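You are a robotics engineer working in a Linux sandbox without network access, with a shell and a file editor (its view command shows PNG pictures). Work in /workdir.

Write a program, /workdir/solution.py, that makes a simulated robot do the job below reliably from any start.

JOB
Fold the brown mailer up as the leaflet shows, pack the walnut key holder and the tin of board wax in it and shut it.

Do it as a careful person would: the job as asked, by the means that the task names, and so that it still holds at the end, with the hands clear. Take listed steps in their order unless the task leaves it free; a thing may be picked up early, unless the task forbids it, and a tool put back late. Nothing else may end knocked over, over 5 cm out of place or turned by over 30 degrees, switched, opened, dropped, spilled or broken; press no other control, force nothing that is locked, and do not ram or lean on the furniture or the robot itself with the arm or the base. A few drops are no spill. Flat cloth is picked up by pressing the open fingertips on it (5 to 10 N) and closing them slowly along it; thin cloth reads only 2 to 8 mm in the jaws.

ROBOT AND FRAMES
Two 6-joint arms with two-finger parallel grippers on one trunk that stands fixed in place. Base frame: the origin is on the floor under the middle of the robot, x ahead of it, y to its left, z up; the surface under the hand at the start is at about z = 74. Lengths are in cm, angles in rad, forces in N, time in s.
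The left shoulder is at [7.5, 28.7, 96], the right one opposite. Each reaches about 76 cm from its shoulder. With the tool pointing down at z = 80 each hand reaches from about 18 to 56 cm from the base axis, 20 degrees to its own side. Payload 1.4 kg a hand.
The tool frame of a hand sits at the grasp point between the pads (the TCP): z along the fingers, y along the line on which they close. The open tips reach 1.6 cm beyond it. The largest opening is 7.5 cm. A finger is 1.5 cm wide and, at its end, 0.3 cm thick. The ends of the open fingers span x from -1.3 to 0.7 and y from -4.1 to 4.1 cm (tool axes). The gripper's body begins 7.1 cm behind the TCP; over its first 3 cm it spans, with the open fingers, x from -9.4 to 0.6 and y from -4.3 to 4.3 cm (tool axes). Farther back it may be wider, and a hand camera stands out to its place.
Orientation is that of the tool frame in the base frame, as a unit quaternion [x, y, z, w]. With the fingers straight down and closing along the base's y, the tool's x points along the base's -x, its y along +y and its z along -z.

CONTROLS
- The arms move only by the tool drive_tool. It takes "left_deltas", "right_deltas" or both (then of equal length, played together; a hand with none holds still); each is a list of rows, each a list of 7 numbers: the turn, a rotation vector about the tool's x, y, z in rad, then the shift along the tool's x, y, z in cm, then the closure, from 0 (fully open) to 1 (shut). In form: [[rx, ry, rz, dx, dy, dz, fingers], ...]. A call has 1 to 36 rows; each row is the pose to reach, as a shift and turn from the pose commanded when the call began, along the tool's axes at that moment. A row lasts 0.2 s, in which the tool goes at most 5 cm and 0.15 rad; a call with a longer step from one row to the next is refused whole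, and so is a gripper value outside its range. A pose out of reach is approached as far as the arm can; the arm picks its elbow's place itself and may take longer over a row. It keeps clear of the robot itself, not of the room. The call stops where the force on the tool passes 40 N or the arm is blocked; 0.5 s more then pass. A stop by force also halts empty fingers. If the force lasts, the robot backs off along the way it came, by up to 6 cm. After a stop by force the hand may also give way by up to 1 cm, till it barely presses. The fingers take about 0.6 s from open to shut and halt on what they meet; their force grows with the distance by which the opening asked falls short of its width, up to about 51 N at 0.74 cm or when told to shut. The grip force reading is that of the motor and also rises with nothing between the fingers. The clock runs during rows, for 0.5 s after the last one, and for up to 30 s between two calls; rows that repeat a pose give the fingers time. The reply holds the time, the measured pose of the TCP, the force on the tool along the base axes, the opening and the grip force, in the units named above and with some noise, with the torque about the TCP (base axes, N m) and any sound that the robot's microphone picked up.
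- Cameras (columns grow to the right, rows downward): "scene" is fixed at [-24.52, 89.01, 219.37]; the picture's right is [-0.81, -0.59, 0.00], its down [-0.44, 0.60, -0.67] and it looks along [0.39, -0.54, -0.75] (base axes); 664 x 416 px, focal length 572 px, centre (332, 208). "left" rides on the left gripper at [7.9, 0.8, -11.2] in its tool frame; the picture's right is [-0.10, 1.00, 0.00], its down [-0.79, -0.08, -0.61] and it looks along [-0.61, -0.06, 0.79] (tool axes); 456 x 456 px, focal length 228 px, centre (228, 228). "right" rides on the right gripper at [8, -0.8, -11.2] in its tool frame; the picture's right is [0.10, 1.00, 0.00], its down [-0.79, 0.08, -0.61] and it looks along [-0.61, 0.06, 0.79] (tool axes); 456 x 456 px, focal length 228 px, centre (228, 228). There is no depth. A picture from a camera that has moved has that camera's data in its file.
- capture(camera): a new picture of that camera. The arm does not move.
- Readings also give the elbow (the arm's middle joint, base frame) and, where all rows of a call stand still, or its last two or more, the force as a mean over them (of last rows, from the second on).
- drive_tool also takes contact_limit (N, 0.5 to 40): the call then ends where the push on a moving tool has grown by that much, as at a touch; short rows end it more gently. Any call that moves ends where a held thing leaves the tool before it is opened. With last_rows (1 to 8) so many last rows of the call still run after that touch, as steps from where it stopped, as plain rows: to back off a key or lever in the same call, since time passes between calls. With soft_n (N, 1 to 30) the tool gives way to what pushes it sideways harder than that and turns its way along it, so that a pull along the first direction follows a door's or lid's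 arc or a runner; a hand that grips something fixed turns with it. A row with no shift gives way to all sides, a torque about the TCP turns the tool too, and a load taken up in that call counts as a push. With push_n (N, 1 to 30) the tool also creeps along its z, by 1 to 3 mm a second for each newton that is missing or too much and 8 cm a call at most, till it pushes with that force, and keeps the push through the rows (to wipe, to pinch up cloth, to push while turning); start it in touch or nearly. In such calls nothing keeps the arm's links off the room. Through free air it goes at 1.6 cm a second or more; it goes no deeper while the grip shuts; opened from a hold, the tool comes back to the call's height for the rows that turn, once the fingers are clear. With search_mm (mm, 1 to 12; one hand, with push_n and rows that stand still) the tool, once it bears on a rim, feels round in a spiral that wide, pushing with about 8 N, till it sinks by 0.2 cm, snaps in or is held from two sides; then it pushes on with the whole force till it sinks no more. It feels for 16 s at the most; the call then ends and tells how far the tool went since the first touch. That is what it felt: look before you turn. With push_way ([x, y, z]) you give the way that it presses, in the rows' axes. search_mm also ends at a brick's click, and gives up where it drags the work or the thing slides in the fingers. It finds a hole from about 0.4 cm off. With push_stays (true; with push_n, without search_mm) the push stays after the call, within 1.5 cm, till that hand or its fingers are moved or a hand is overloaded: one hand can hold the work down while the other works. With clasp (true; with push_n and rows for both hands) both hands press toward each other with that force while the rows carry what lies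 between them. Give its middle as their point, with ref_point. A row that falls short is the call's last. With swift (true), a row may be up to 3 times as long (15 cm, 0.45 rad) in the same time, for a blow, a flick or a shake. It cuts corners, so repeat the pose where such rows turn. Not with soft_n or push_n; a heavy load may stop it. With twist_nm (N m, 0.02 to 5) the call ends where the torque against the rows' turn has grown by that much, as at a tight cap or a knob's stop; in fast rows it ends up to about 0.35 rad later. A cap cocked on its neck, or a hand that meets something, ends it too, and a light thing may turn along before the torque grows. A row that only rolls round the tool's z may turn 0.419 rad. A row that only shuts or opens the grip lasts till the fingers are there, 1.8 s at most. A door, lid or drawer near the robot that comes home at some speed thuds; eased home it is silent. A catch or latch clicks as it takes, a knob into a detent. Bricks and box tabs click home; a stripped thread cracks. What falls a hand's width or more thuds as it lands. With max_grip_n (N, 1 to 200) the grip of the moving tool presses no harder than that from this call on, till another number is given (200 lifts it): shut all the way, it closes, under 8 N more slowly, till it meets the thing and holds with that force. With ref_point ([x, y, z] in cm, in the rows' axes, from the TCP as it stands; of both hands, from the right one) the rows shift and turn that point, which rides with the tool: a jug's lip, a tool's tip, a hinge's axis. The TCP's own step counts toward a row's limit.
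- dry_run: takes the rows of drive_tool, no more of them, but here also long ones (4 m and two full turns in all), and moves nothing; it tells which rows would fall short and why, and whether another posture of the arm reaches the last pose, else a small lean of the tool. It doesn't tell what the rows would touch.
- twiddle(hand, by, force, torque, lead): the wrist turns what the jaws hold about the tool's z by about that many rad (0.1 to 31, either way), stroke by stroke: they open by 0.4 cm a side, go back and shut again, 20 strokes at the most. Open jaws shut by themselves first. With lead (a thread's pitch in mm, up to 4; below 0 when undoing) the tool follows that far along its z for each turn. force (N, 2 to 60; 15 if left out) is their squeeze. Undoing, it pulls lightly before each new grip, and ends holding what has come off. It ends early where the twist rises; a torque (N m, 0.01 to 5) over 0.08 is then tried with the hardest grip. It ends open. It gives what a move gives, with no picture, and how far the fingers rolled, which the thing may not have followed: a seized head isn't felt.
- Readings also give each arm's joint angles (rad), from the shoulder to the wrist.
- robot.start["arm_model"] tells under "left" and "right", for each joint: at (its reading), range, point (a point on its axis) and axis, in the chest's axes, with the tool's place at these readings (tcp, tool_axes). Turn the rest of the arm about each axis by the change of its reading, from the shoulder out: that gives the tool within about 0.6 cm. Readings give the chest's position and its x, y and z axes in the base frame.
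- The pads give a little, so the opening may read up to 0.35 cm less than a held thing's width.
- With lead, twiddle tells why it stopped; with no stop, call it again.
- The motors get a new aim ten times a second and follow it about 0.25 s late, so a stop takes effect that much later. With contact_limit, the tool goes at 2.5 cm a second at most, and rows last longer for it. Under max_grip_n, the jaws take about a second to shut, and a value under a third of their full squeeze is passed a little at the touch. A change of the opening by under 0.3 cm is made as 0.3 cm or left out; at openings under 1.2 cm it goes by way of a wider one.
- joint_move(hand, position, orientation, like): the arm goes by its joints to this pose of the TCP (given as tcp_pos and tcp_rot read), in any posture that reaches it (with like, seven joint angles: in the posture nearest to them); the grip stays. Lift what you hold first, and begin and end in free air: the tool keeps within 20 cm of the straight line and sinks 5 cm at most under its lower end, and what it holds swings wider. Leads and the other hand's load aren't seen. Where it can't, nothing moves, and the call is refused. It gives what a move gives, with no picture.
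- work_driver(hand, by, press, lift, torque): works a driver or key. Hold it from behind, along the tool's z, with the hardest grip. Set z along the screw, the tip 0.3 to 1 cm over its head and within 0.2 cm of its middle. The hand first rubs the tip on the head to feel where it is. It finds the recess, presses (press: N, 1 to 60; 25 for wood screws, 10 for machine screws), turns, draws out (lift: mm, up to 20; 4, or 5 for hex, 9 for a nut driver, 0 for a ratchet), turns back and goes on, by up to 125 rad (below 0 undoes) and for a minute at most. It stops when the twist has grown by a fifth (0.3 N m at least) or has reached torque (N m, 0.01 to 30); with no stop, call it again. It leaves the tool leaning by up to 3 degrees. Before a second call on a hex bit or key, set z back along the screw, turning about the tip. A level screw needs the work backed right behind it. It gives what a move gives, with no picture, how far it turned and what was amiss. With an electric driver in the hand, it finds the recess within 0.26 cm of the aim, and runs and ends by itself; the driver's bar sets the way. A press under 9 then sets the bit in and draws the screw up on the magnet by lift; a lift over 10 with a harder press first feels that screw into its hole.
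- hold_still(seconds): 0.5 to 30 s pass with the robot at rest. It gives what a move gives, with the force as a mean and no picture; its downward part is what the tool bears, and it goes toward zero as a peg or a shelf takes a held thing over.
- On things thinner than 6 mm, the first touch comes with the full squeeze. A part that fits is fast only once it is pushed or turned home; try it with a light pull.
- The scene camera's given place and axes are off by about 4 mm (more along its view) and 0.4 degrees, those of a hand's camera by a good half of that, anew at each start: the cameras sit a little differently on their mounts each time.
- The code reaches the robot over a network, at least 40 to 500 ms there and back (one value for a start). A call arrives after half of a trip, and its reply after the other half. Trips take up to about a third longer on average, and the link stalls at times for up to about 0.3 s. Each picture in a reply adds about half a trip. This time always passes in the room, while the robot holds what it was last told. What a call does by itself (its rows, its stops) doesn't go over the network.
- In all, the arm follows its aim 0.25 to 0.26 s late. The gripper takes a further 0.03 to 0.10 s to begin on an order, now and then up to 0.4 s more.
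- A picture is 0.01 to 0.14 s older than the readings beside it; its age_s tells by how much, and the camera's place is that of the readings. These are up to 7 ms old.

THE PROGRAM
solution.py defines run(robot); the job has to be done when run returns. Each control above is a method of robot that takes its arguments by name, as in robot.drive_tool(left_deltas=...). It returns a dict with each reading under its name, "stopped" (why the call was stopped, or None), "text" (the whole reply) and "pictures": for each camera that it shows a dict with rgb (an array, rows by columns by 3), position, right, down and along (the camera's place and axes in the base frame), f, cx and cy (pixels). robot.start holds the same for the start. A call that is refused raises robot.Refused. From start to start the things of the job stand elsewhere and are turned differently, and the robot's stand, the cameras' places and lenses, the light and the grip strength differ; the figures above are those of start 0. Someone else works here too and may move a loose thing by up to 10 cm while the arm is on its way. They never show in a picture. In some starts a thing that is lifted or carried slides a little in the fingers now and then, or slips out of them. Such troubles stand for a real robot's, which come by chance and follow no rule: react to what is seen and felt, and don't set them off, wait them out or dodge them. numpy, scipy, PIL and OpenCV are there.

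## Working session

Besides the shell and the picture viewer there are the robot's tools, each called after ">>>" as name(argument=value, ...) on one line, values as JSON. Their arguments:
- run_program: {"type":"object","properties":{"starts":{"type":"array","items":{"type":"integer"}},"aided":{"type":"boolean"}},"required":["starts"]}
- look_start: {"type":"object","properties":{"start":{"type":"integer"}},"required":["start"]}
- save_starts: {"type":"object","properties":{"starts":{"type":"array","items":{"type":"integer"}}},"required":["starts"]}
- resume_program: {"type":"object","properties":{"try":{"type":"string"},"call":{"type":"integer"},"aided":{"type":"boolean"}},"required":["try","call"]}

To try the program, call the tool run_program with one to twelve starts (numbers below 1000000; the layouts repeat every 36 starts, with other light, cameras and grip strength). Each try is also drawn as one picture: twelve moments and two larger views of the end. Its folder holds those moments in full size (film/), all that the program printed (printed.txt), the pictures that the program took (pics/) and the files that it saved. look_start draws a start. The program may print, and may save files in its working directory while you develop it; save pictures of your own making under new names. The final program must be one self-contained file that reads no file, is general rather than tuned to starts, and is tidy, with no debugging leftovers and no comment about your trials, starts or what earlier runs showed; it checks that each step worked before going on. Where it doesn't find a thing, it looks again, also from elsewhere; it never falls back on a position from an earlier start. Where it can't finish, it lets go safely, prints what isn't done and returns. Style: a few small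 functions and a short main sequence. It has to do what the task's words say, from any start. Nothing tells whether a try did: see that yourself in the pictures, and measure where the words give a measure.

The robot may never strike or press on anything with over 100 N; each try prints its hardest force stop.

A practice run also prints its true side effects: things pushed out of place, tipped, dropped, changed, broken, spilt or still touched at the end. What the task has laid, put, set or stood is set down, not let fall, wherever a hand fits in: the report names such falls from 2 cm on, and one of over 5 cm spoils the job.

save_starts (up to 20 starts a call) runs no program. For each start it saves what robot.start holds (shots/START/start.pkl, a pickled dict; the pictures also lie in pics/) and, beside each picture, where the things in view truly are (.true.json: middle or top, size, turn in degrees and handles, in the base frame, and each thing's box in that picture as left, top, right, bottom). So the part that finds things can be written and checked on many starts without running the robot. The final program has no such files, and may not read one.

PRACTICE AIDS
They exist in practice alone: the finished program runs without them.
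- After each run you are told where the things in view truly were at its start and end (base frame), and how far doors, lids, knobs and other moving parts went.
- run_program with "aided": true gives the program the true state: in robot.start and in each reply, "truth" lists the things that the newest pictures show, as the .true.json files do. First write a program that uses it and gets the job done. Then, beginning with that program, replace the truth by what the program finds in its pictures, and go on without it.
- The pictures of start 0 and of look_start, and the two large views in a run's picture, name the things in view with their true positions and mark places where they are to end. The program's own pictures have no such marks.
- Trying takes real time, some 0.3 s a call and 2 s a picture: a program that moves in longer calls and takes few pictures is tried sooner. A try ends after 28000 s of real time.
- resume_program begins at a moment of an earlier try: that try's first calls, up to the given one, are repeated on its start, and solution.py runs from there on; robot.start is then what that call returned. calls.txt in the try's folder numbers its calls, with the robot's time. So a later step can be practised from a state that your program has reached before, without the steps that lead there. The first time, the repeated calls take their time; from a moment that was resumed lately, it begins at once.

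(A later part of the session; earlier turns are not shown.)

```bash
cd /workdir && cat src/f_moves.py src/g_fold.py dev/dbg.py dev/dry.py
```

```text
FOLD_GIVES = 17  # degrees that a crease bends without keeping any of it
FOLD_SPRING = 0.0175  # N cm per degree, for each cm of a crease


def rest_angle(cell, bent):
    return cell.keeps * (bent - FOLD_GIVES)


def bend_for(cell, rest):
    return FOLD_GIVES + rest / cell.keeps


def sweep(first, last, step=10):
    return first + (last - first) * shares(abs(last - first) / step)


def face_grip(panel, side, u, v, heading, camera):
    """A hold on a panel by its faces, given as for the right side of the flat mailer.

    The fingertips lie at u, v and point along the heading; the camera stands at +90 or -90 degrees to it."""
    mirror = vec(side, 1, 1)
    return panel, vec(u, v, 0) * mirror, axes(bearing(heading) * mirror, bearing(heading + camera) * mirror)


def hold_pose(mailer, hold):
    spin, shift = mailer.frame(hold[0])
    return dict(at=spin @ hold[1] + shift, tool=spin @ hold[2], point=TIP)


def backed(pose, distance):
    return dict(pose, at=pose['at'] - distance * pose['tool'][:, 2])


def swing(hand, pose, gap):
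    """A step by the joints to a pose."""
    joints = hand.posture(pose['at'], pose['tool'], pose.get('point', TIP))
    if joints is None:
        raise Stuck(f'the {hand.name} hand does not reach {np.round(pose["at"], 1)}')
    return dict(joints=joints, point=pose.get('point', TIP), gap=gap)


def lookout(hand, target, azimuth=105, elevation=38, distance=42):
    """A step to a pose at the hand's own side from which its camera sees the target clear of the fingers."""
    azimuth *= -hand.side
    tool = axes(-bearing(azimuth, elevation + 15), bearing(azimuth))
    return swing(hand, dict(at=target + distance * bearing(azimuth, elevation), tool=tool, point=hand.mount[0]), 7.5)


def stand_by(cell, *hands):
    cell.move({hand: [lookout(hand, cell.mailer.at(0, 0, 3))] for hand in hands})


def shut(cell, hand, panel, **doubts):
    """Close the fingers on a panel and note how they hold it."""
    cell.move({hand: [dict(gap=0, point=TIP, rows=4)]}, max_grip_n=200)
    if hand.width < 0.12:
        raise Stuck(f'the {hand.name} hand missed the {panel}')
    cell.look(**{'creases': {panel: 5}, **doubts})
    note_hold(cell, hand, panel)


def note_hold(cell, hand, panel):
    (spin, shift), (at, tool) = cell.mailer.frame(panel), hand.pose(TIP)
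    spot, facing = spin.T @ (at - shift) * (1, 1, 0), spin.T @ tool * vec(1, 1, 0)[:, None]
    hand.hold = panel, spot, axes(facing[:, 2], facing[:, 0])


def fork(cell, hand, hold, gap=3.5, run_up=5.0):
    """Bring the open fingers round a panel."""
    pose = hold_pose(cell.mailer, hold)
    cell.move({hand: [swing(hand, dict(pose, at=backed(pose, run_up + 1)['at'] + 3 * UP), gap), backed(pose, run_up)]}, max_grip_n=200)
    cell.look(creases={hold[0]: 2})
    cell.move({hand: [hold_pose(cell.mailer, hold)]}, 1.5)
    cell.settle(hand, 1, 0.2)


def take(cell, hand, hold):
    fork(cell, hand, hold)
    shut(cell, hand, hold[0])


def carry(cell, states, press=0.0, speed=2.0):
    """Move what the hands hold as it moves through these states of the mailer."""
    cell.move({hand: [dict(hold_pose(state, hand.hold), push=-press * UP) for state in states] for hand in cell.hands.values() if hand.hold}, speed)
    cell.mailer = states[-1].moved()


def let_go(cell, hand, gap=3.5, back=7.0):
    at, tool = hand.pose(TIP)
    hand.hold = None
    cell.move({hand: [dict(at=at, tool=tool, point=TIP, rows=2), dict(gap=gap, rows=3), dict(at=at - back * tool[:, 2])]}, 2.0)
    hand.trim = np.zeros(6)


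def between(first, last):
    """States of the mailer that lead from one to another."""
    spin, bend = rotvec(last.axes @ first.axes.T), last.angles - first.angles
    states = []
    for k in shares(max(np.linalg.norm(spin) / 0.15, np.abs(bend).max() / 10)):
        states.append(first.moved((last.place - first.place) * k, rot(spin * k)))
        states[-1].angles = first.angles + bend * k
    return states


def set_down(cell, x, y, yaw):
    """Carry the mailer, just off the table, to a place on it."""
    goal, lifted = cell.mailer.laid(x, y, yaw), cell.mailer.moved(1.5 * UP)
    carry(cell, [lifted] + between(lifted, goal.moved(1.5 * UP)) + [goal])


def slanted(mailer, side, azimuth, lean, roll=0):
    """A tool that leans from the vertical toward the azimuth (as for the right side), its camera on that side too."""
    mirror = vec(side, 1, 1)
    return mailer.axes @ axes(-bearing(azimuth, 90 - lean) * mirror, bearing(azimuth, -lean) * mirror) @ turn(UP, side * roll)


def behind_panel(cell, state, panel, spot, tool, length, rest):
    """The step that sets the shut fingertips on a panel's outer face and bears its crease's spring."""
    normal, (point, axis) = state.frame(panel)[0][:, 2], state.hinge(panel)
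    touch = state.on(panel, *spot, 0)
    force = length * FOLD_SPRING * max(state[panel] - max(rest, rest_angle(cell, state[panel])), 0) / np.linalg.norm(np.cross(axis, touch - point))
    return dict(at=touch - normal * (CARD / 2 + np.abs(normal @ tool) @ (0.6, 0.3, 0)), tool=tool, point=TIP, push=force * normal)


def push_over(cell, hand, panel, spot, length, slants, goal, limit=163):
    """Bend a crease with the shut fingertips, so far that it comes to rest near the goal."""
    for attempt in range(3):
        start = cell.mailer
        rest, most = start[panel], min(bend_for(cell, goal), limit)

        def step(angle):
            tool = slanted(cell.mailer, hand.side, *[np.interp(angle, list(slants), part) for part in zip(*slants.values())])
            return behind_panel(cell, cell.mailer.bent(panel, angle), panel, spot, tool, length, rest)

        if attempt == 0:
            near = backed(step(rest - 26), 3)
            cell.move({hand: [swing(hand, dict(near, at=near['at'] + start.way(7 * hand.side, -3, 4)), 0), near, step(rest - 26)]})
        cell.move({hand: [step(a) for a in sweep(rest - 26, most)]}, 1.5)
        cell.mailer = start.bent(panel, most - 15)
        cell.look(0.3, 1.5, creases={panel: 12, PANELS[panel][0]: 4})
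        bent = cell.mailer[panel]
        cell.note('pushed', hand)
        if bent < most - 4:
            cell.move({hand: [step(min(2 * most - bent, most + 15))]}, 1.5)
            cell.look(0.3, 1.5, creases={panel: 7, PANELS[panel][0]: 2})
            bent = cell.mailer[panel]
            cell.note('more', hand)
        cell.move({hand: [step(a) for a in sweep(bent, rest_angle(cell, bent) - 18, 15)]})
        cell.mailer = cell.mailer.bent(panel, rest_angle(cell, bent))
        cell.look(0.3, 1.5, creases={panel: 8, PANELS[panel][0]: 3})
        cell.note('rest')
        if cell.mailer[panel] > goal - 6 or bent > limit - 4:
            break
        cell.keeps = np.clip(cell.mailer[panel] / (bent - FOLD_GIVES), 0.5, 0.8)
    cell.move({hand: [backed(dict(zip(('at', 'tool'), hand.aimed())), 7)]})
def tipped(mailer, degrees):
    """The mailer with its floor raised about the front crease."""
    return mailer.moved(spin=turn(mailer.way(1, 0, 0), degrees), about=mailer.at(0, -5.9, 0))


def leaning(hand, spot, lean=25):
    """A tool that points down at the spot, leaning toward its shoulder, with the camera on that side."""
    home = unit((hand.pivots[1] - spot) * (1, 1, 0))
    return axes(-UP - np.tan(np.radians(lean)) * home, home)


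def slide_blank(cell, goal):
    """Press both hands on the flat blank and slide it a stroke nearer to the goal."""
    mailer, middle = cell.mailer, vec(0, 5, 0.15)
    shift, spin = goal.at(*middle) - mailer.at(*middle), np.clip(wrapped(goal.yaw - mailer.yaw), -70, 70)
    across, press = bearing(90 - spin / 2), -6 * UP
    spots = {hand: mailer.at(*middle) - 11 * hand.side * across for hand in cell.hands.values()}
    tools = {hand: leaning(hand, spot + shift / 2) for hand, spot in spots.items()}
    cell.move({hand: [swing(hand, dict(at=spot + 8 * UP, tool=tools[hand]), 0), dict(at=spot + 1.5 * UP)] for hand, spot in spots.items()})
    cell.move({hand: [dict(at=spot, rows=3), dict(push=press, rows=2)] for hand, spot in spots.items()})
    states = [mailer.moved(shift * min(2 * k, 1), turn(UP, spin * k ** 2), mailer.at(*middle)) for k in shares(12)]
    cell.move({hand: [dict(at=state.at(*mailer.axes.T @ (spot - mailer.place)), push=press, rows=2) for state in states] for hand, spot in spots.items()}, 5)
    cell.move({hand: [dict(at=hand.pose()[0], rows=2), dict(at=hand.pose()[0] + 8 * UP, gap=7.5)] for hand in spots})
    cell.mailer = states[-1]
    cell.look(1.5, 5)


def pinch_up_front(cell):
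    """Press one finger on the front crease, pinch the wall's edge with the other and roll the wall off the table."""
    hand, mailer = cell.left, cell.mailer
    tool, crease = axes(mailer.way(0, 0.035, -1), mailer.way(-1, 0, 0)), mailer.way(-1, 0, 0)
    inner, press = np.sign(tool[:, 1] @ mailer.way(0, 1, 0)), -24 * UP
    cell.move({hand: [dict(at=mailer.at(-4, -5.7, 3), tool=tool, point=(0, inner * 3.5, 1.6), gap=7, rows=5)]}, max_grip_n=200)
    cell.look()
    cell.move({hand: [dict(at=mailer.at(-4, -5.7, 0.6))]}, 1)
    cell.settle(hand)
    cell.move({hand: [dict(at=mailer.at(-4, -5.7, 0.15)), dict(point=(0, inner * 2, 1.6), push=press, rows=5)]}, 0.5)
    cell.move({hand: [dict(gap=0, at=hand.aimed()[0] + mailer.way(0, 0.25, 0), push=press, rows=2)]}, max_grip_n=16)
    cell.move({hand: [dict(point=(0, inner * (hand.width / 2 + 0.1), 1.6), push=press, rows=3), dict(tool=turn(crease, 6) @ tool, push=press)]}, 1)
    cell.move({hand: [dict(tool=turn(crease, 32) @ tool, push=press)]}, 1, max_grip_n=10)
    cell.move({hand: [dict(gap=7.5, rows=4), dict(at=hand.aimed()[0] + mailer.way(0, -3, 5))]}, max_grip_n=200)
    hand.trim = np.zeros(6)
    cell.mailer = mailer.bent('front', 10)
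    cell.look(0.7, 2, creases={'front': 6})


def pin(cell, hand, u, v, azimuth, lean, gap):
    """Press both open fingertips on the floor, the hand leaning to its own side."""
    pose, force = dict(at=cell.mailer.at(u, v, 0.15), tool=slanted(cell.mailer, hand.side, azimuth, lean), point=(0.6, 0, 1.6)), 18
    cell.move({hand: [swing(hand, backed(pose, 11), gap), backed(pose, 1.5)]})
    cell.move({hand: [pose, dict(push=-force * UP, rows=5)]}, 0.7)


def unpin(cell, hand):
    at, tool = hand.aimed()
    cell.move({hand: [dict(rows=4), dict(at=at - 9 * tool[:, 2])]})


def scoop_front(cell):
    """Slide one finger under the edge of the front wall, raise the wall on it and close on it."""
    hand, mailer = cell.left, cell.mailer
    tool = hold_pose(mailer.bent('front', 58), face_grip('front', -1, 0, 0, 118, -90))['tool']

    def under(angle, depth):
        """The lower finger lies this deep under the wall's edge."""
        wall = mailer.bent('front', angle)
        lift = wall.frame('front')[0] @ vec(0, 4, (11 + 0.35 * angle) / 6)
        return dict(at=wall.on('front', -3.5, -12.2, -0.15) + depth * mailer.bent('front', 58).frame('front')[0][:, 1], push=lift)

    lower = -np.sign(tool[2, 1])
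    cell.move({hand: [dict(at=mailer.at(-3.5, -13.5, 1.5), tool=tool, point=(0.6, lower * 2, 1.6), gap=4)]})
    pin(cell, cell.right, 4, 0, -55, 31, 6.5)
    cell.look(creases={'front': 2})
    rest = mailer['front']
    depth = (6.3 * np.sin(np.radians(rest)) - 0.16) / np.sin(np.radians(58))
    start = under(rest, depth)['at']
    cell.move({hand: [dict(at=start + mailer.way(0, -1.5, 0.15))]}, 1)
    cell.settle(hand)
    cell.move({hand: [dict(at=start + mailer.way(0, -1, 0)), dict(at=start + mailer.way(0, 0.4, 0))]}, 0.4)
    cell.note('under', hand)
    cell.move({hand: [under(a, np.interp(a, (rest, 40, 58), (depth, depth + 0.3, 2.9))) for a in sweep(rest, 58, 5)]}, 0.7)
    cell.mailer = mailer.bent('front', 55)
    cell.look(creases={'front': 8})
    cell.note('raised', hand)
    cell.move({hand: [dict(gap=0, point=(0.6, lower * 0.15, 1.6), push=hand.push, rows=5)]})
    shut(cell, hand, 'front')


def crease_front(cell):
    hand, flat = cell.left, cell.mailer.laid()
    carry(cell, [flat.bent('front', a) for a in sweep(flat['front'], 145)], 7)
    cell.mailer = flat.bent('front', 138)
    cell.look(1, 3, 0.3, {'front': 6})
    bent, flat = cell.mailer['front'], cell.mailer.laid()
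    cell.note('bent', hand)
    carry(cell, [flat.bent('front', a) for a in sweep(bent, rest_angle(cell, bent))])


def pitch(mailer):
    return np.degrees(np.arcsin(mailer.axes[2, 1]))


def take_back_ear(cell):
    """Hold the blank off the table by its front wall, and grip its left back ear."""
    ear, flat = ('back ear', -1), cell.mailer.laid()
    aloft = tipped(flat.laid(45, 4, -48).bent('front', flat['front'] - 40), 10).moved(4 * UP)
    carry(cell, [flat.moved(2 * UP)] + between(flat.moved(2 * UP), aloft))
    for _ in range(3):
        cell.look(0.5, 2, 0.5, {'back': 2}, {'front': 10})
        cell.note('lifted', cell.right)
        if abs(pitch(cell.mailer) - 11) < 4:
            break
        carry(cell, [tipped(cell.mailer, 11 - pitch(cell.mailer))])
    _, spot, facing = face_grip(ear, -1, 12.8, 9.3, -143, 90)
    fork(cell, cell.left, (ear, spot - 0.9 * UP, turn((0, 1, 0), 25) @ facing), 4.5)
    cell.note('forked', cell.left)
    cell.mailer = cell.mailer.bent(ear, 25).hung('front', cell.mailer['front'] + 8)
    shut(cell, cell.left, ear, lift=0.3, creases={ear: 6, 'back': 4}, hung={'front': 7})
    cell.note('ear', cell.left)
    carry(cell, between(cell.mailer, tipped(cell.mailer.laid().bent('back', 0).bent('front', 65), 22)))
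    let_go(cell, cell.right, back=4.5)
    stand_by(cell, cell.right)
    cell.mailer = cell.mailer.bent('front', flat['front'] - 15)
    cell.look(1, 3, 0.7, {'front': 6, 'back': 4, ear: 5})


def crease_back(cell, most):
    hand, ear, start = cell.left, ('back ear', -1), cell.mailer.laid()

    def state(angle):
        swung = start.moved(spin=turn(UP, np.interp(angle, (40, 130), (0, -74 - start.yaw))), about=start.at(-9.8, -5.9, 0))
        return tipped(swung, np.interp(angle, (0, 50, 90, 130), (22, 8, 5, 0))).bent('back', angle).bent(ear, np.interp(angle, (0, 40, 100, 160), (25, 20, 0, -33)))

    for part in ((0, 70), (70, most)):
        carry(cell, [state(a) for a in sweep(*part)], 5)
        cell.look(1, 3, 0.7, {'back': 7, 'lid': 2, ear: 6})
        cell.note('back', hand)
    bent, flat = cell.mailer['back'], cell.mailer.laid()
    carry(cell, between(flat, tipped(flat.laid(42, 2, -86), 2).bent('back', rest_angle(cell, bent)).bent(ear, -10)))
    let_go(cell, hand)
    stand_by(cell, hand)
    cell.look(1, 3, 0.2, {'back': 7, 'lid': 3, ear: 7, ('back ear', 1): 7, ('wing', -1): 5})


def stand_front(cell):
    pin(cell, cell.left, -6.5, 1.2, -4, 40, 0)
    push_over(cell, cell.right, 'front', (6, -10.9), 19, {0: (-50, 24, -60)}, 87)


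def turn_ears_in(cell, hand):
    side = hand.side
    push_over(cell, hand, ('back ear', side), (14.2 * side, 8.9), 5.75, {-20: (5, 47, 20), 20: (-3, 52, -15), 60: (-30, 45, -25)}, 82)
    push_over(cell, hand, ('front ear', side), (14.2 * side, -8.9), 5.75, {90: (-22, 45, 0), 148: (0, 45, 0)}, 82)
import pickle
np.set_printoptions(precision=2, suppress=True, linewidth=200)
DOWN=axes([0,0,-1],[-1,0,0])
class Log:
    def __init__(s,robot): s.r=robot; s.start=robot.start; s.Refused=robot.Refused; s.L=[('start',{},robot.start)]; s.T={}; s.n=0; s.take(robot.start)
    def take(s,r):
        for t in r.get('truth',[]): s.T[t['name']]=t
    def __getattr__(s,n):
        def f(**k):
            r=getattr(s.r,n)(**k); s.n+=1; r['n']=s.n; s.L.append((n,k,r))
            if n=='capture': s.take(r)
            return r
        return f
    def note(s,*a): s.L.append(('note',a,None))
    def save(s): pickle.dump(s.L,open('log.pkl','wb')); pickle.dump(CK,open('ck.pkl','wb')); pickle.dump(FITS,open('fits.pkl','wb'))
def tname(n):
    if n=='floor': return 'brown mailer'
    if isinstance(n,str): return 'brown mailer '+dict(front='front wall',back='back wall',lid='lid',tuck='tuck flap')[n]
    return 'brown mailer '+('right ' if n[1]>0 else 'left ')+{'outer':'outer wall','top':'wall top','inner':'inner wall','wing':'lid wing'}.get(n[0],n[0])
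def short(n): return n if isinstance(n,str) else ('R' if n[1]>0 else 'L')+''.join(w[0] for w in n[0].split())
def true_angles(T): return np.array([0]+[T.get(tname(n),{}).get('now',0) for n in NAMES[1:]])
def true_mailer(T):
    t=T['brown mailer']; m=Mailer(*t['centre'][:2],t['yaw']); m.angles=true_angles(T); return m
def angs(a): return ' '.join(f'{short(n)}={x:.0f}' for n,x in zip(NAMES,a) if abs(x)>1)
def yaw_of(m): return np.degrees(np.arctan2(m.axes[1,0],m.axes[0,0]))
def note(c,tag,h=None):
    m=c.mailer; T=c.robot.T; t=T['brown mailer']; ta=true_angles(T)
    s=f"[{c.robot.n}] {tag}: {(m.place-[0,0,74]).round(1)} {m.yaw:.0f} t{np.degrees(np.arccos(m.axes[2,2].clip(-1,1))):.0f} true {(np.array(t['centre'])-[0,0,74]).round(1)} {t['yaw']:.0f} t{t['tilt']} q{getattr(c,'verdict',vec(0,0)).astype(int)} "
    s+=' '.join(f'{short(n)}={x:.0f}/{y:.0f}' for n,x,y in zip(NAMES,m.angles,ta) if abs(x-y)>4 or abs(y)>15)
    if h: s+=f" | tip {(m.axes.T@(h.pose(TIP)[0]-m.place)).round(1)} F {(m.axes.T@h.force()).round(0)} w {h.width}"
    print(s)
Cell.note=note
def calibrate(c):
    m=c.mailer; c.unsure(1,2); x,y=m.at(0,3,0)[:2]
    for k,(dx,dy,z,yaw,lean) in enumerate([(0,20,94,0,20),(-3,14,86,50,25),(4,16,88,-45,30),(-8,18,84,0,10)]):
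        c.move({h:[dict(at=vec(38+dx,np.clip(y,-6,6)-h.side*dy,z),tool=turn((0,1,0),-lean)@turn((h.side,0,0),lean*.6)@turn(UP,h.side*yaw)@DOWN)] for h in c.hands.values()})
        V=[c.picture(n) for n in c.hands]
        for v in V: c.find_fingertips(v)
        c.fit(V)
CK={}; FITS=[]; RESUME=None
def freeze(o): return {k:v for k,v in vars(o).items()}
def ck(c,name):
    d={k:v for k,v in vars(c).items() if k not in('robot','hands','left','right','mailer')}
    CK[name]=(c.robot.n,pickle.dumps(dict(cell=d,mailer=c.mailer and freeze(c.mailer),left=freeze(c.left),right=freeze(c.right),T=c.robot.T)))
def thaw(cls,d): o=cls.__new__(cls); vars(o).update(d); return o
_fit=Cell.fit
def _logfit(c,views,*a,**k):
    before=copy.copy(c.mailer); r=_fit(c,views,*a,**k)
    FITS.append(dict(n=c.robot.n,before=freeze(before),after=freeze(c.mailer),views=[(v.n,v.camera,v.eye,v.axes) for v in views],T=dict(c.robot.T),r=r)); return r
Cell.fit=_logfit
_pic=Cell.picture
def _logpic(c,cam): v=_pic(c,cam); v.n=c.robot.n; return v
Cell.picture=_logpic
def run(robot):
    robot=Log(robot); names=[s.__name__ for s in STEPS]; first=0
    if RESUME:
        import base64,zlib; name,robot.n,d=pickle.loads(zlib.decompress(base64.b85decode(RESUME))); d=pickle.loads(d)
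        c=thaw(Cell,{'keeps':.62,**d['cell']}); c.robot=robot; robot.T=d['T']; c.mailer=thaw(Mailer,d['mailer']); c.left,c.right=thaw(Hand,d['left']),thaw(Hand,d['right']); c.hands=dict(left=c.left,right=c.right)
        first=names.index(name)+1
    else: c=Cell(robot)
    try:
        for s in STEPS[first:]: s(c); c.note('== '+s.__name__); ck(c,s.__name__)
    except Stuck as e:
        import traceback; print('STUCK',e,[f'{f.name}:{f.lineno}' for f in traceback.extract_tb(e.__traceback__)][1:])
        if 'DRY' not in globals(): [c.picture(n) for n in('left','right','scene')]; c.note('end')
    finally: robot.save()
# kinematic dry run of solution.py: python3 dev/dry.py START
import sys,pickle,json,glob,os,traceback,numpy as np
from scipy.spatial.transform import Rotation
s=sys.argv[1]; G={}
exec(compile(open('/workdir/solution.py').read(),'solution.py','exec'),G); exec(open('/workdir/dev/hull.py').read(),G)
st=pickle.load(open(f'/workdir/shots/{s}/start.pkl','rb'))
st['truth']=[t for f in glob.glob(f'/workdir/shots/{s}/pics/*.true.json') for t in json.load(open(f))['things']]
coll=G['coll']; C=G['Cell']; TIP=G['TIP']; clock=[0,0]; seen=set()
def move(c,steps,speed=3.0,**k):
    plans={}
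    for h,way in steps.items():
        A=[]; cmd=h.command; h.command=lambda q,p,A=A,cmd=cmd:(A.append((q,h.gap)),cmd(q,p))[1]
        try: rows=h.plan(way,speed)
        finally: del h.command
        h.deltas(rows); plans[h]=A
    st=[f for f in traceback.extract_stack() if f.filename=='solution.py' and f.name not in('run','<dictcomp>')]
    W={}; n=max(map(len,plans.values())); clock[0]+=.9+.2*n; pts=G['cloud'](c.mailer) if c.mailer else None
    def keep(k,v,t=''):
        if v<W.get(k,(99,))[0]: W[k]=(v,t)
    for i in range(n):
        Q={h:(plans[h][min(i,len(plans[h])-1)] if h in plans else (h.aim,h.gap)) for h in c.hands.values()}
        S={h:coll.spheres(h,*Q[h]) for h in Q}; keep('arms',coll.arm_gap(*S.values())-1)
        for h in Q:
            at,R=h.placed(Q[h][0]); at=at+R@TIP; N=h.name[0]
            if h in plans: keep(N+' body',coll.body_gap(S[h])-1); keep(N+' table',G['table_gap'](h,at,R,Q[h][1])-1); keep(N+' joint',G['margin'](h,Q[h][0])*10)
            if pts is not None and not any(f.name=='carry' for f in st):
                g,t=G['card_gap'](c.mailer,h,at,R,max(Q[h][1],.3),pts=pts)
                if h in plans and not(t.startswith('tip') and g>-.7): keep(N+' card',g,t)
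    bad={k:v for k,v in W.items() if v[0]<.7}
    key=tuple(f.lineno for f in st)
    if bad and key not in seen: seen.add(key); print('   !!',', '.join(f'{k} {v:.1f} {t}' for k,(v,t) in bad.items()),' '.join(f'{f.name}:{f.lineno}' for f in st))
    for h in plans:
        h.joints=h.aim-(h.true_joints(h.aim)-h.aim); h.sent_joints=h.joints; h.width=max(h.gap,.27) if k.get('max_grip_n',200)>20 else 6.3
class Fake: Refused=Exception; start=st
C.look=lambda *a,**k:clock.__setitem__(1,clock[1]+2); C.move=move; C.fit=lambda *a,**k:100; C.find_fingertips=lambda *a:0; C.picture=lambda *a:clock.__setitem__(1,clock[1]+1)
def note(c,tag,h=None): m=c.mailer; print(tag,m.place.round(1),round(m.yaw),G['angs'](m.angles))
C.note=note; G['Log'].save=lambda s:0; G['DRY']=True
G['run'](Fake()); print('dry time %.0f s, %d pictures'%tuple(clock))
```

>>> resume_program(try="047_start9", call=88, aided=true)

```text
start 9: the program ran to its end; ended at 239 s after 60 calls; force stops 0; side effects: order box is still touched; picture: runs/050_start9/film.png
truly, at the start (base frame, cm): brown mailer middle [44.8, 1.3, 74.1], turned -76.0 degrees; walnut key holder middle [42.8, 35.0, 74.9], turned 156.0 degrees; brown mailer inside top [45.2, 1.4, 74.3], turned -76.0 degrees; tin of board wax middle [42.3, -29.7, 74.9], turned 151.0 degrees; brown mailer left front ear middle [33.3, 10.9, 74.1], turned to -0.0 degrees (shut 90.0, open 0.0); brown mailer right front ear middle [39.1, -12.6, 74.1], turned to -0.0 degrees (shut 90.0, open 0.0); brown mailer left outer wall middle [41.7, 13.9, 74.1], turned to -0.0 degrees (shut 90.0, open 0.0); brown mailer left wall top middle [40.9, 17.3, 74.1], turned to 0.0 degrees (shut 90.0, open 0.0); brown mailer left inner wall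 middle [40.1, 20.6, 74.1], turned to 0.0 degrees (shut 90.0, open 0.0); brown mailer front wall middle [36.1, -0.9, 74.1], turned to 0.0 degrees (shut 90.0, open 0.0); brown mailer right outer wall middle [48.0, -11.3, 74.1], turned to -0.0 degrees (shut 90.0, open 0.0); brown mailer right wall top middle [48.8, -14.7, 74.1], turned to 0.0 degrees (shut 90.0, open 0.0); brown mailer left back ear middle [50.6, 15.2, 74.1], turned to 0.0 degrees (shut 90.0, open 0.0); brown mailer right inner wall middle [49.6, -18.1, 74.1], turned to 0.0 degrees (shut 90.0, open 0.0); brown mailer back wall middle [53.6, 3.5, 74.1], turned to -0.0 degrees (shut 90.0, open 0.0); brown mailer right back ear middle [56.4, -8.3, 74.1], turned to 0.0 degrees (shut 90.0, open 0.0)
truly, at the end (base frame, cm): brown mailer middle [42.2, 2.0, 74.1], turned -87.0 degrees; walnut key holder middle [42.8, 35.0, 74.9], turned 156.0 degrees; tin of board wax middle [42.3, -29.7, 74.9], turned 151.0 degrees; brown mailer left outer wall middle [41.5, 15.0, 74.2], turned to 0.4 degrees (shut 90.0, open 0.0); brown mailer left back ear middle [48.9, 14.5, 76.8], turned to -9.0 degrees (shut 90.0, open 0.0); brown mailer left wall top middle [41.3, 18.5, 74.2], turned to 0.2 degrees (shut 90.0, open 0.0); brown mailer back wall middle [49.2, 2.5, 77.1], turned to 69.4 degrees (shut 90.0, open 0.0); brown mailer left front ear middle [33.8, 13.3, 76.9], turned to -32.2 degrees (shut 90.0, open 0.0); brown mailer front wall middle [35.8, 1.7, 77.2], turned to 79.9 degrees (shut 90.0, open 0.0); brown mailer right front ear middle [38.9, -7.4, 77.6], turned to 95.3 degrees (shut 90.0, open 0.0); brown mailer right wall top middle [43.2, -14.4, 74.2], turned to -0.2 degrees (shut 90.0, open 0.0); brown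 mailer right inner wall middle [43.4, -17.8, 74.2], turned to -0.1 degrees (shut 90.0, open 0.0); brown mailer right outer wall middle [43.0, -10.9, 74.2], turned to 0.2 degrees (shut 90.0, open 0.0); brown mailer left inner wall middle [41.1, 21.9, 74.2], turned to 0.1 degrees (shut 90.0, open 0.0); brown mailer left lid wing middle [51.7, 13.7, 85.5], turned to -1.3 degrees (shut 90.0, open 0.0); brown mailer right back ear middle [49.9, -9.6, 77.0], turned to 0.6 degrees (shut 90.0, open 0.0)
truly, parts that move: brown mailer left front ear turns from 90 (shut) to 0 (open) degrees: -0 at the start, -63.4 to -0 on the way, -32.2 at the end; brown mailer right front ear turns from 90 (shut) to 0 (open) degrees: -0 at the start, -63.4 to 171.1 on the way, 95.3 at the end; brown mailer left outer wall turns from 90 (shut) to 0 (open) degrees: -0 at the start, -0 to 2.1 on the way, 0.4 at the end; brown mailer left wall top turns from 90 (shut) to 0 (open) degrees: 0 at the start, 0 to 0.2 on the way, 0.2 at the end; brown mailer left inner wall turns from 90 (shut) to 0 (open) degrees: 0 at the start, 0 to 0.1 on the way, 0.1 at the end; brown mailer front wall turns from 90 (shut) to 0 (open) degrees: 0 at the start, 0 to 157.1 on the way, 79.9 at the end; brown mailer right outer wall turns from 90 (shut) to 0 (open) degrees: -0 at the start, -0 to 0.2 on the way, 0.2 at the end; brown mailer right wall top turns from 90 (shut) to 0 (open) degrees: 0 at the start, -0.2 to 0 on the way, -0.2 at the end
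[91] back: [42.6  1.9  0.3] -57 t1 true [42.9  1.8  0.2] -57 t0 q[320  18] front=63/62 back=76/74 Lfe=-0/-6 | tip [-13.1   6.1   3.4] F [ 3.  0. -8.] w 0.2
[95] back: [41.1 -2.2  0.5] -77 t6 true [41.4 -3.   0.9] -78 t7 q[307 103] front=62/61 back=149/148 Rfe=1/-4 Rbe=-0/-26 Lfe=-0/-6 Lbe=-27/-25 Lw=0/-10 | tip [-11.9   3.6   3.9] F [-2.  0. -6.] w 0.31
[100] == back: [41.9  2.   0.2] -87 t1 true [42.1  1.9  0.1] -87 t0 q[521  46] front=62/61 back=78/148 Rbe=-10/-26
[107] pushed: [42.   1.8  0.2] -87 t1 true [42.1  1.9  0.1] -87 t0 q[381  93] front=140/145 back=79/79 Rfe=-3/-22 Lfe=-3/-22 | tip [ 5.9 -2.3  2.8] F [ -2.   7. -13.] w 0.0
[111] more: [42.   2.   0.2] -87 t0 true [42.1  1.9  0.1] -87 t0 q[402  89] front=128/157 back=80/79 Rfe=-3/-63 Lfe=-3/-63 | tip [ 5.9 -2.   2.4] F [ -2.   8. -18.] w 0.0
[115] rest: [41.9  2.   0.3] -87 t0 true [42.1  1.9  0.1] -87 t0 q[371  94] front=83/87 back=80/79 Rfe=-2/-32 Lfe=-3/-32
[116] == stand_front: [41.9  2.   0.3] -87 t0 true [42.1  1.9  0.1] -87 t0 q[371  94] front=83/87 back=80/79 Rfe=-2/-32 Lfe=-3/-32
[121] pushed: [41.8  2.2  0.3] -87 t0 true [42.1  1.9  0.1] -87 t0 q[321 176] front=82/87 back=74/72 lid=-4/1 Rfe=-2/-32 Rbe=151/1 Rw=-1/56 Lfe=-4/-32 | tip [5.7 4.5 4.1] F [-2.  2. -4.] w 0.0
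[125] rest: [41.9  2.2  0.3] -87 t0 true [42.1  1.9  0.1] -87 t0 q[322 158] front=83/87 back=74/72 Rfe=-2/-32 Rbe=70/1 Rw=-0/56 Lfe=-5/-32 Lbe=-4/-9
[129] pushed: [41.8  2.3  0.3] -87 t0 true [42.1  1.9  0.1] -87 t0 q[353 180] front=82/87 back=72/69 lid=-3/1 Rfe=-2/-32 Rbe=158/1 Rw=0/52 Lfe=-5/-32 Lbe=-4/-9 | tip [4.8 6.2 4.1] F [-0.  1. -1.] w 0.0
[133] more: [41.8  2.3  0.3] -87 t0 true [42.1  1.9  0.1] -87 t0 q[351 187] front=82/87 back=72/69 Rfe=-2/-32 Rbe=160/1 Rw=1/51 Lfe=-5/-32 Lbe=-4/-9 | tip [4.8 6.5 4. ] F [-1.  1. -2.] w 0.0
[137] rest: [41.9  2.2  0.3] -87 t0 true [42.1  1.9  0.1] -87 t0 q[330 163] front=83/87 back=72/69 Rfe=-2/-32 Rbe=55/1 Rw=1/51 Lfe=-5/-32 Lbe=-4/-9
[143] pushed: [42.   2.4  0.3] -87 t0 true [42.2  2.   0.1] -87 t0 q[352 118] front=80/80 back=71/69 Rfe=176/171 Rbe=56/1 Rw=2/51 Lfe=-5/-32 Lbe=-4/-9 | tip [ 5.1 -5.4  2.9] F [-1. -0. -2.] w 0.0
[147] rest: [42.   2.3  0.2] -87 t0 true [42.2  2.   0.1] -87 t0 q[311 104] front=80/80 back=71/69 Rfe=94/95 Rbe=56/1 Rw=3/51 Lfe=-5/-32 Lbe=-4/-9
[148] == ears_r: [42.   2.3  0.2] -87 t0 true [42.2  2.   0.1] -87 t0 q[311 104] front=80/80 back=71/69 Rfe=94/95 Rbe=56/1 Rw=3/51 Lfe=-5/-32 Lbe=-4/-9
```

View /workdir/runs/050_start9/film.png

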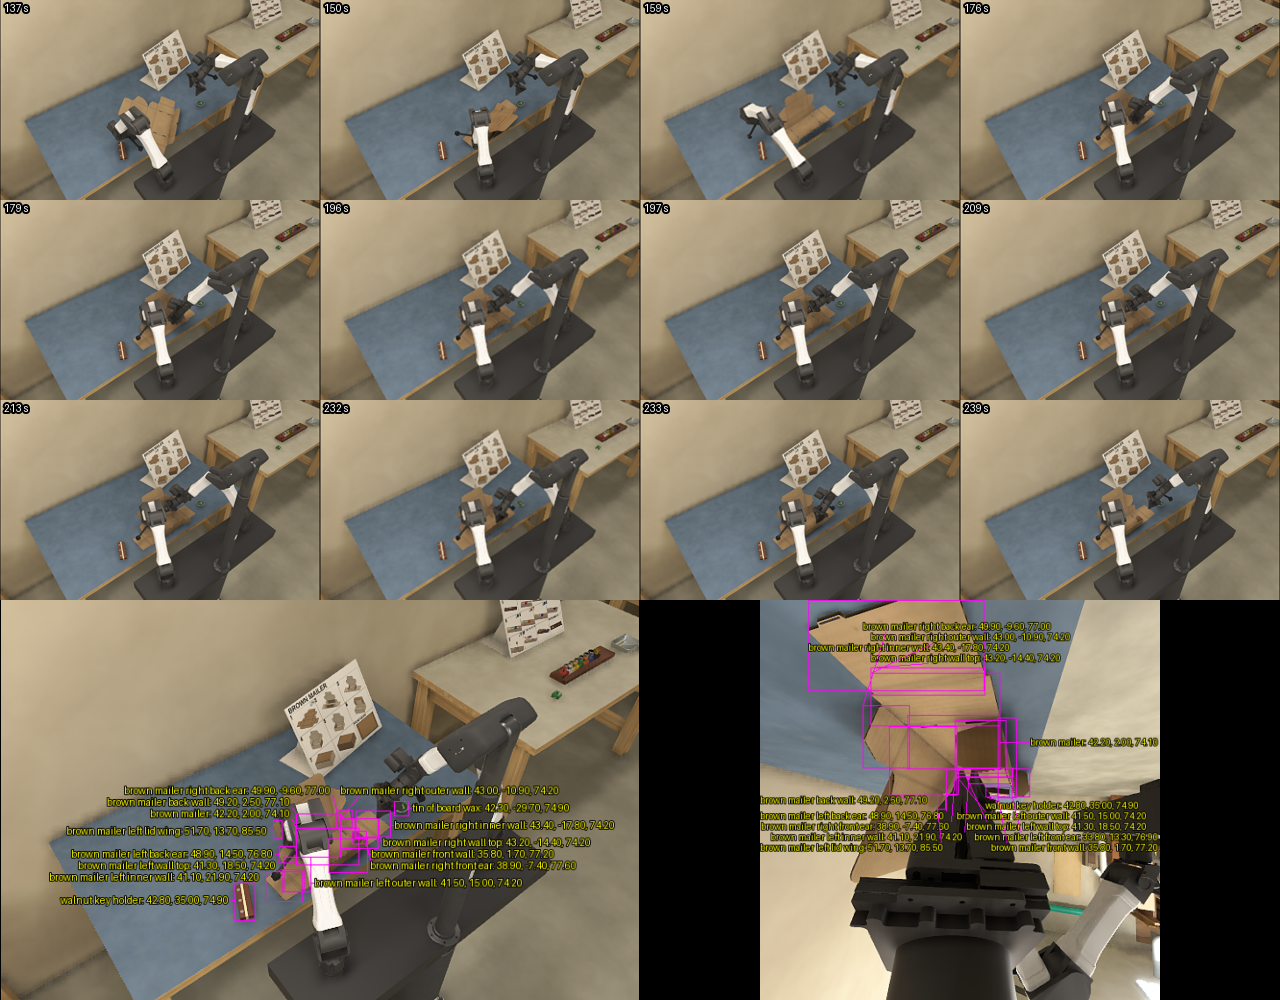

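```bash
cd /workdir && cat dev/fv.py && python3 dev/fv.py 050 100 126
```

```text
# overlays of logged fits: fv.py RUN lo hi [scale cols]  (call numbers)
exec(open('/workdir/dev/ld.py').read())
d=sorted(glob.glob(f'/workdir/runs/{sys.argv[1]}*'))[-1]; lo,hi=map(int,sys.argv[2:4]); sc=float(sys.argv[4]) if sys.argv[4:] else .75
P={r['n']:r for n,k,r in load(sys.argv[1])[1:] if n=='capture'}; ims=[]
for f in pickle.load(open(d+'/fits.pkl','rb')):
    if lo<=f['n']<=hi:
        for n,cam,eye,ax in f['views']:
            v=View(P[n]['pictures'][cam]); v.eye,v.axes=eye,ax; v.rgb=255*(P[n]['pictures'][cam]['rgb']/255.)**.8
            im=draw(thaw(Mailer,f['after']),v,max(sc,1)) if 'raw' not in sys.argv else cv2.resize(v.rgb[:,:,::-1].astype(np.uint8),None,fx=max(sc,1),fy=max(sc,1),interpolation=cv2.INTER_CUBIC)
            if sc<1: im=cv2.resize(im,None,fx=sc,fy=sc,interpolation=cv2.INTER_AREA)
            cv2.putText(im,f'{n} {cam}',(3,14),0,.5,(0,255,255),1); ims.append(im)
print(len(ims)); sheet(ims[:16],int(sys.argv[5]) if sys.argv[5:] else 4)
39
```

```bash
cd /workdir && python3 dev/fv.py 050 114 126 0.9 3
```

```text
27
```

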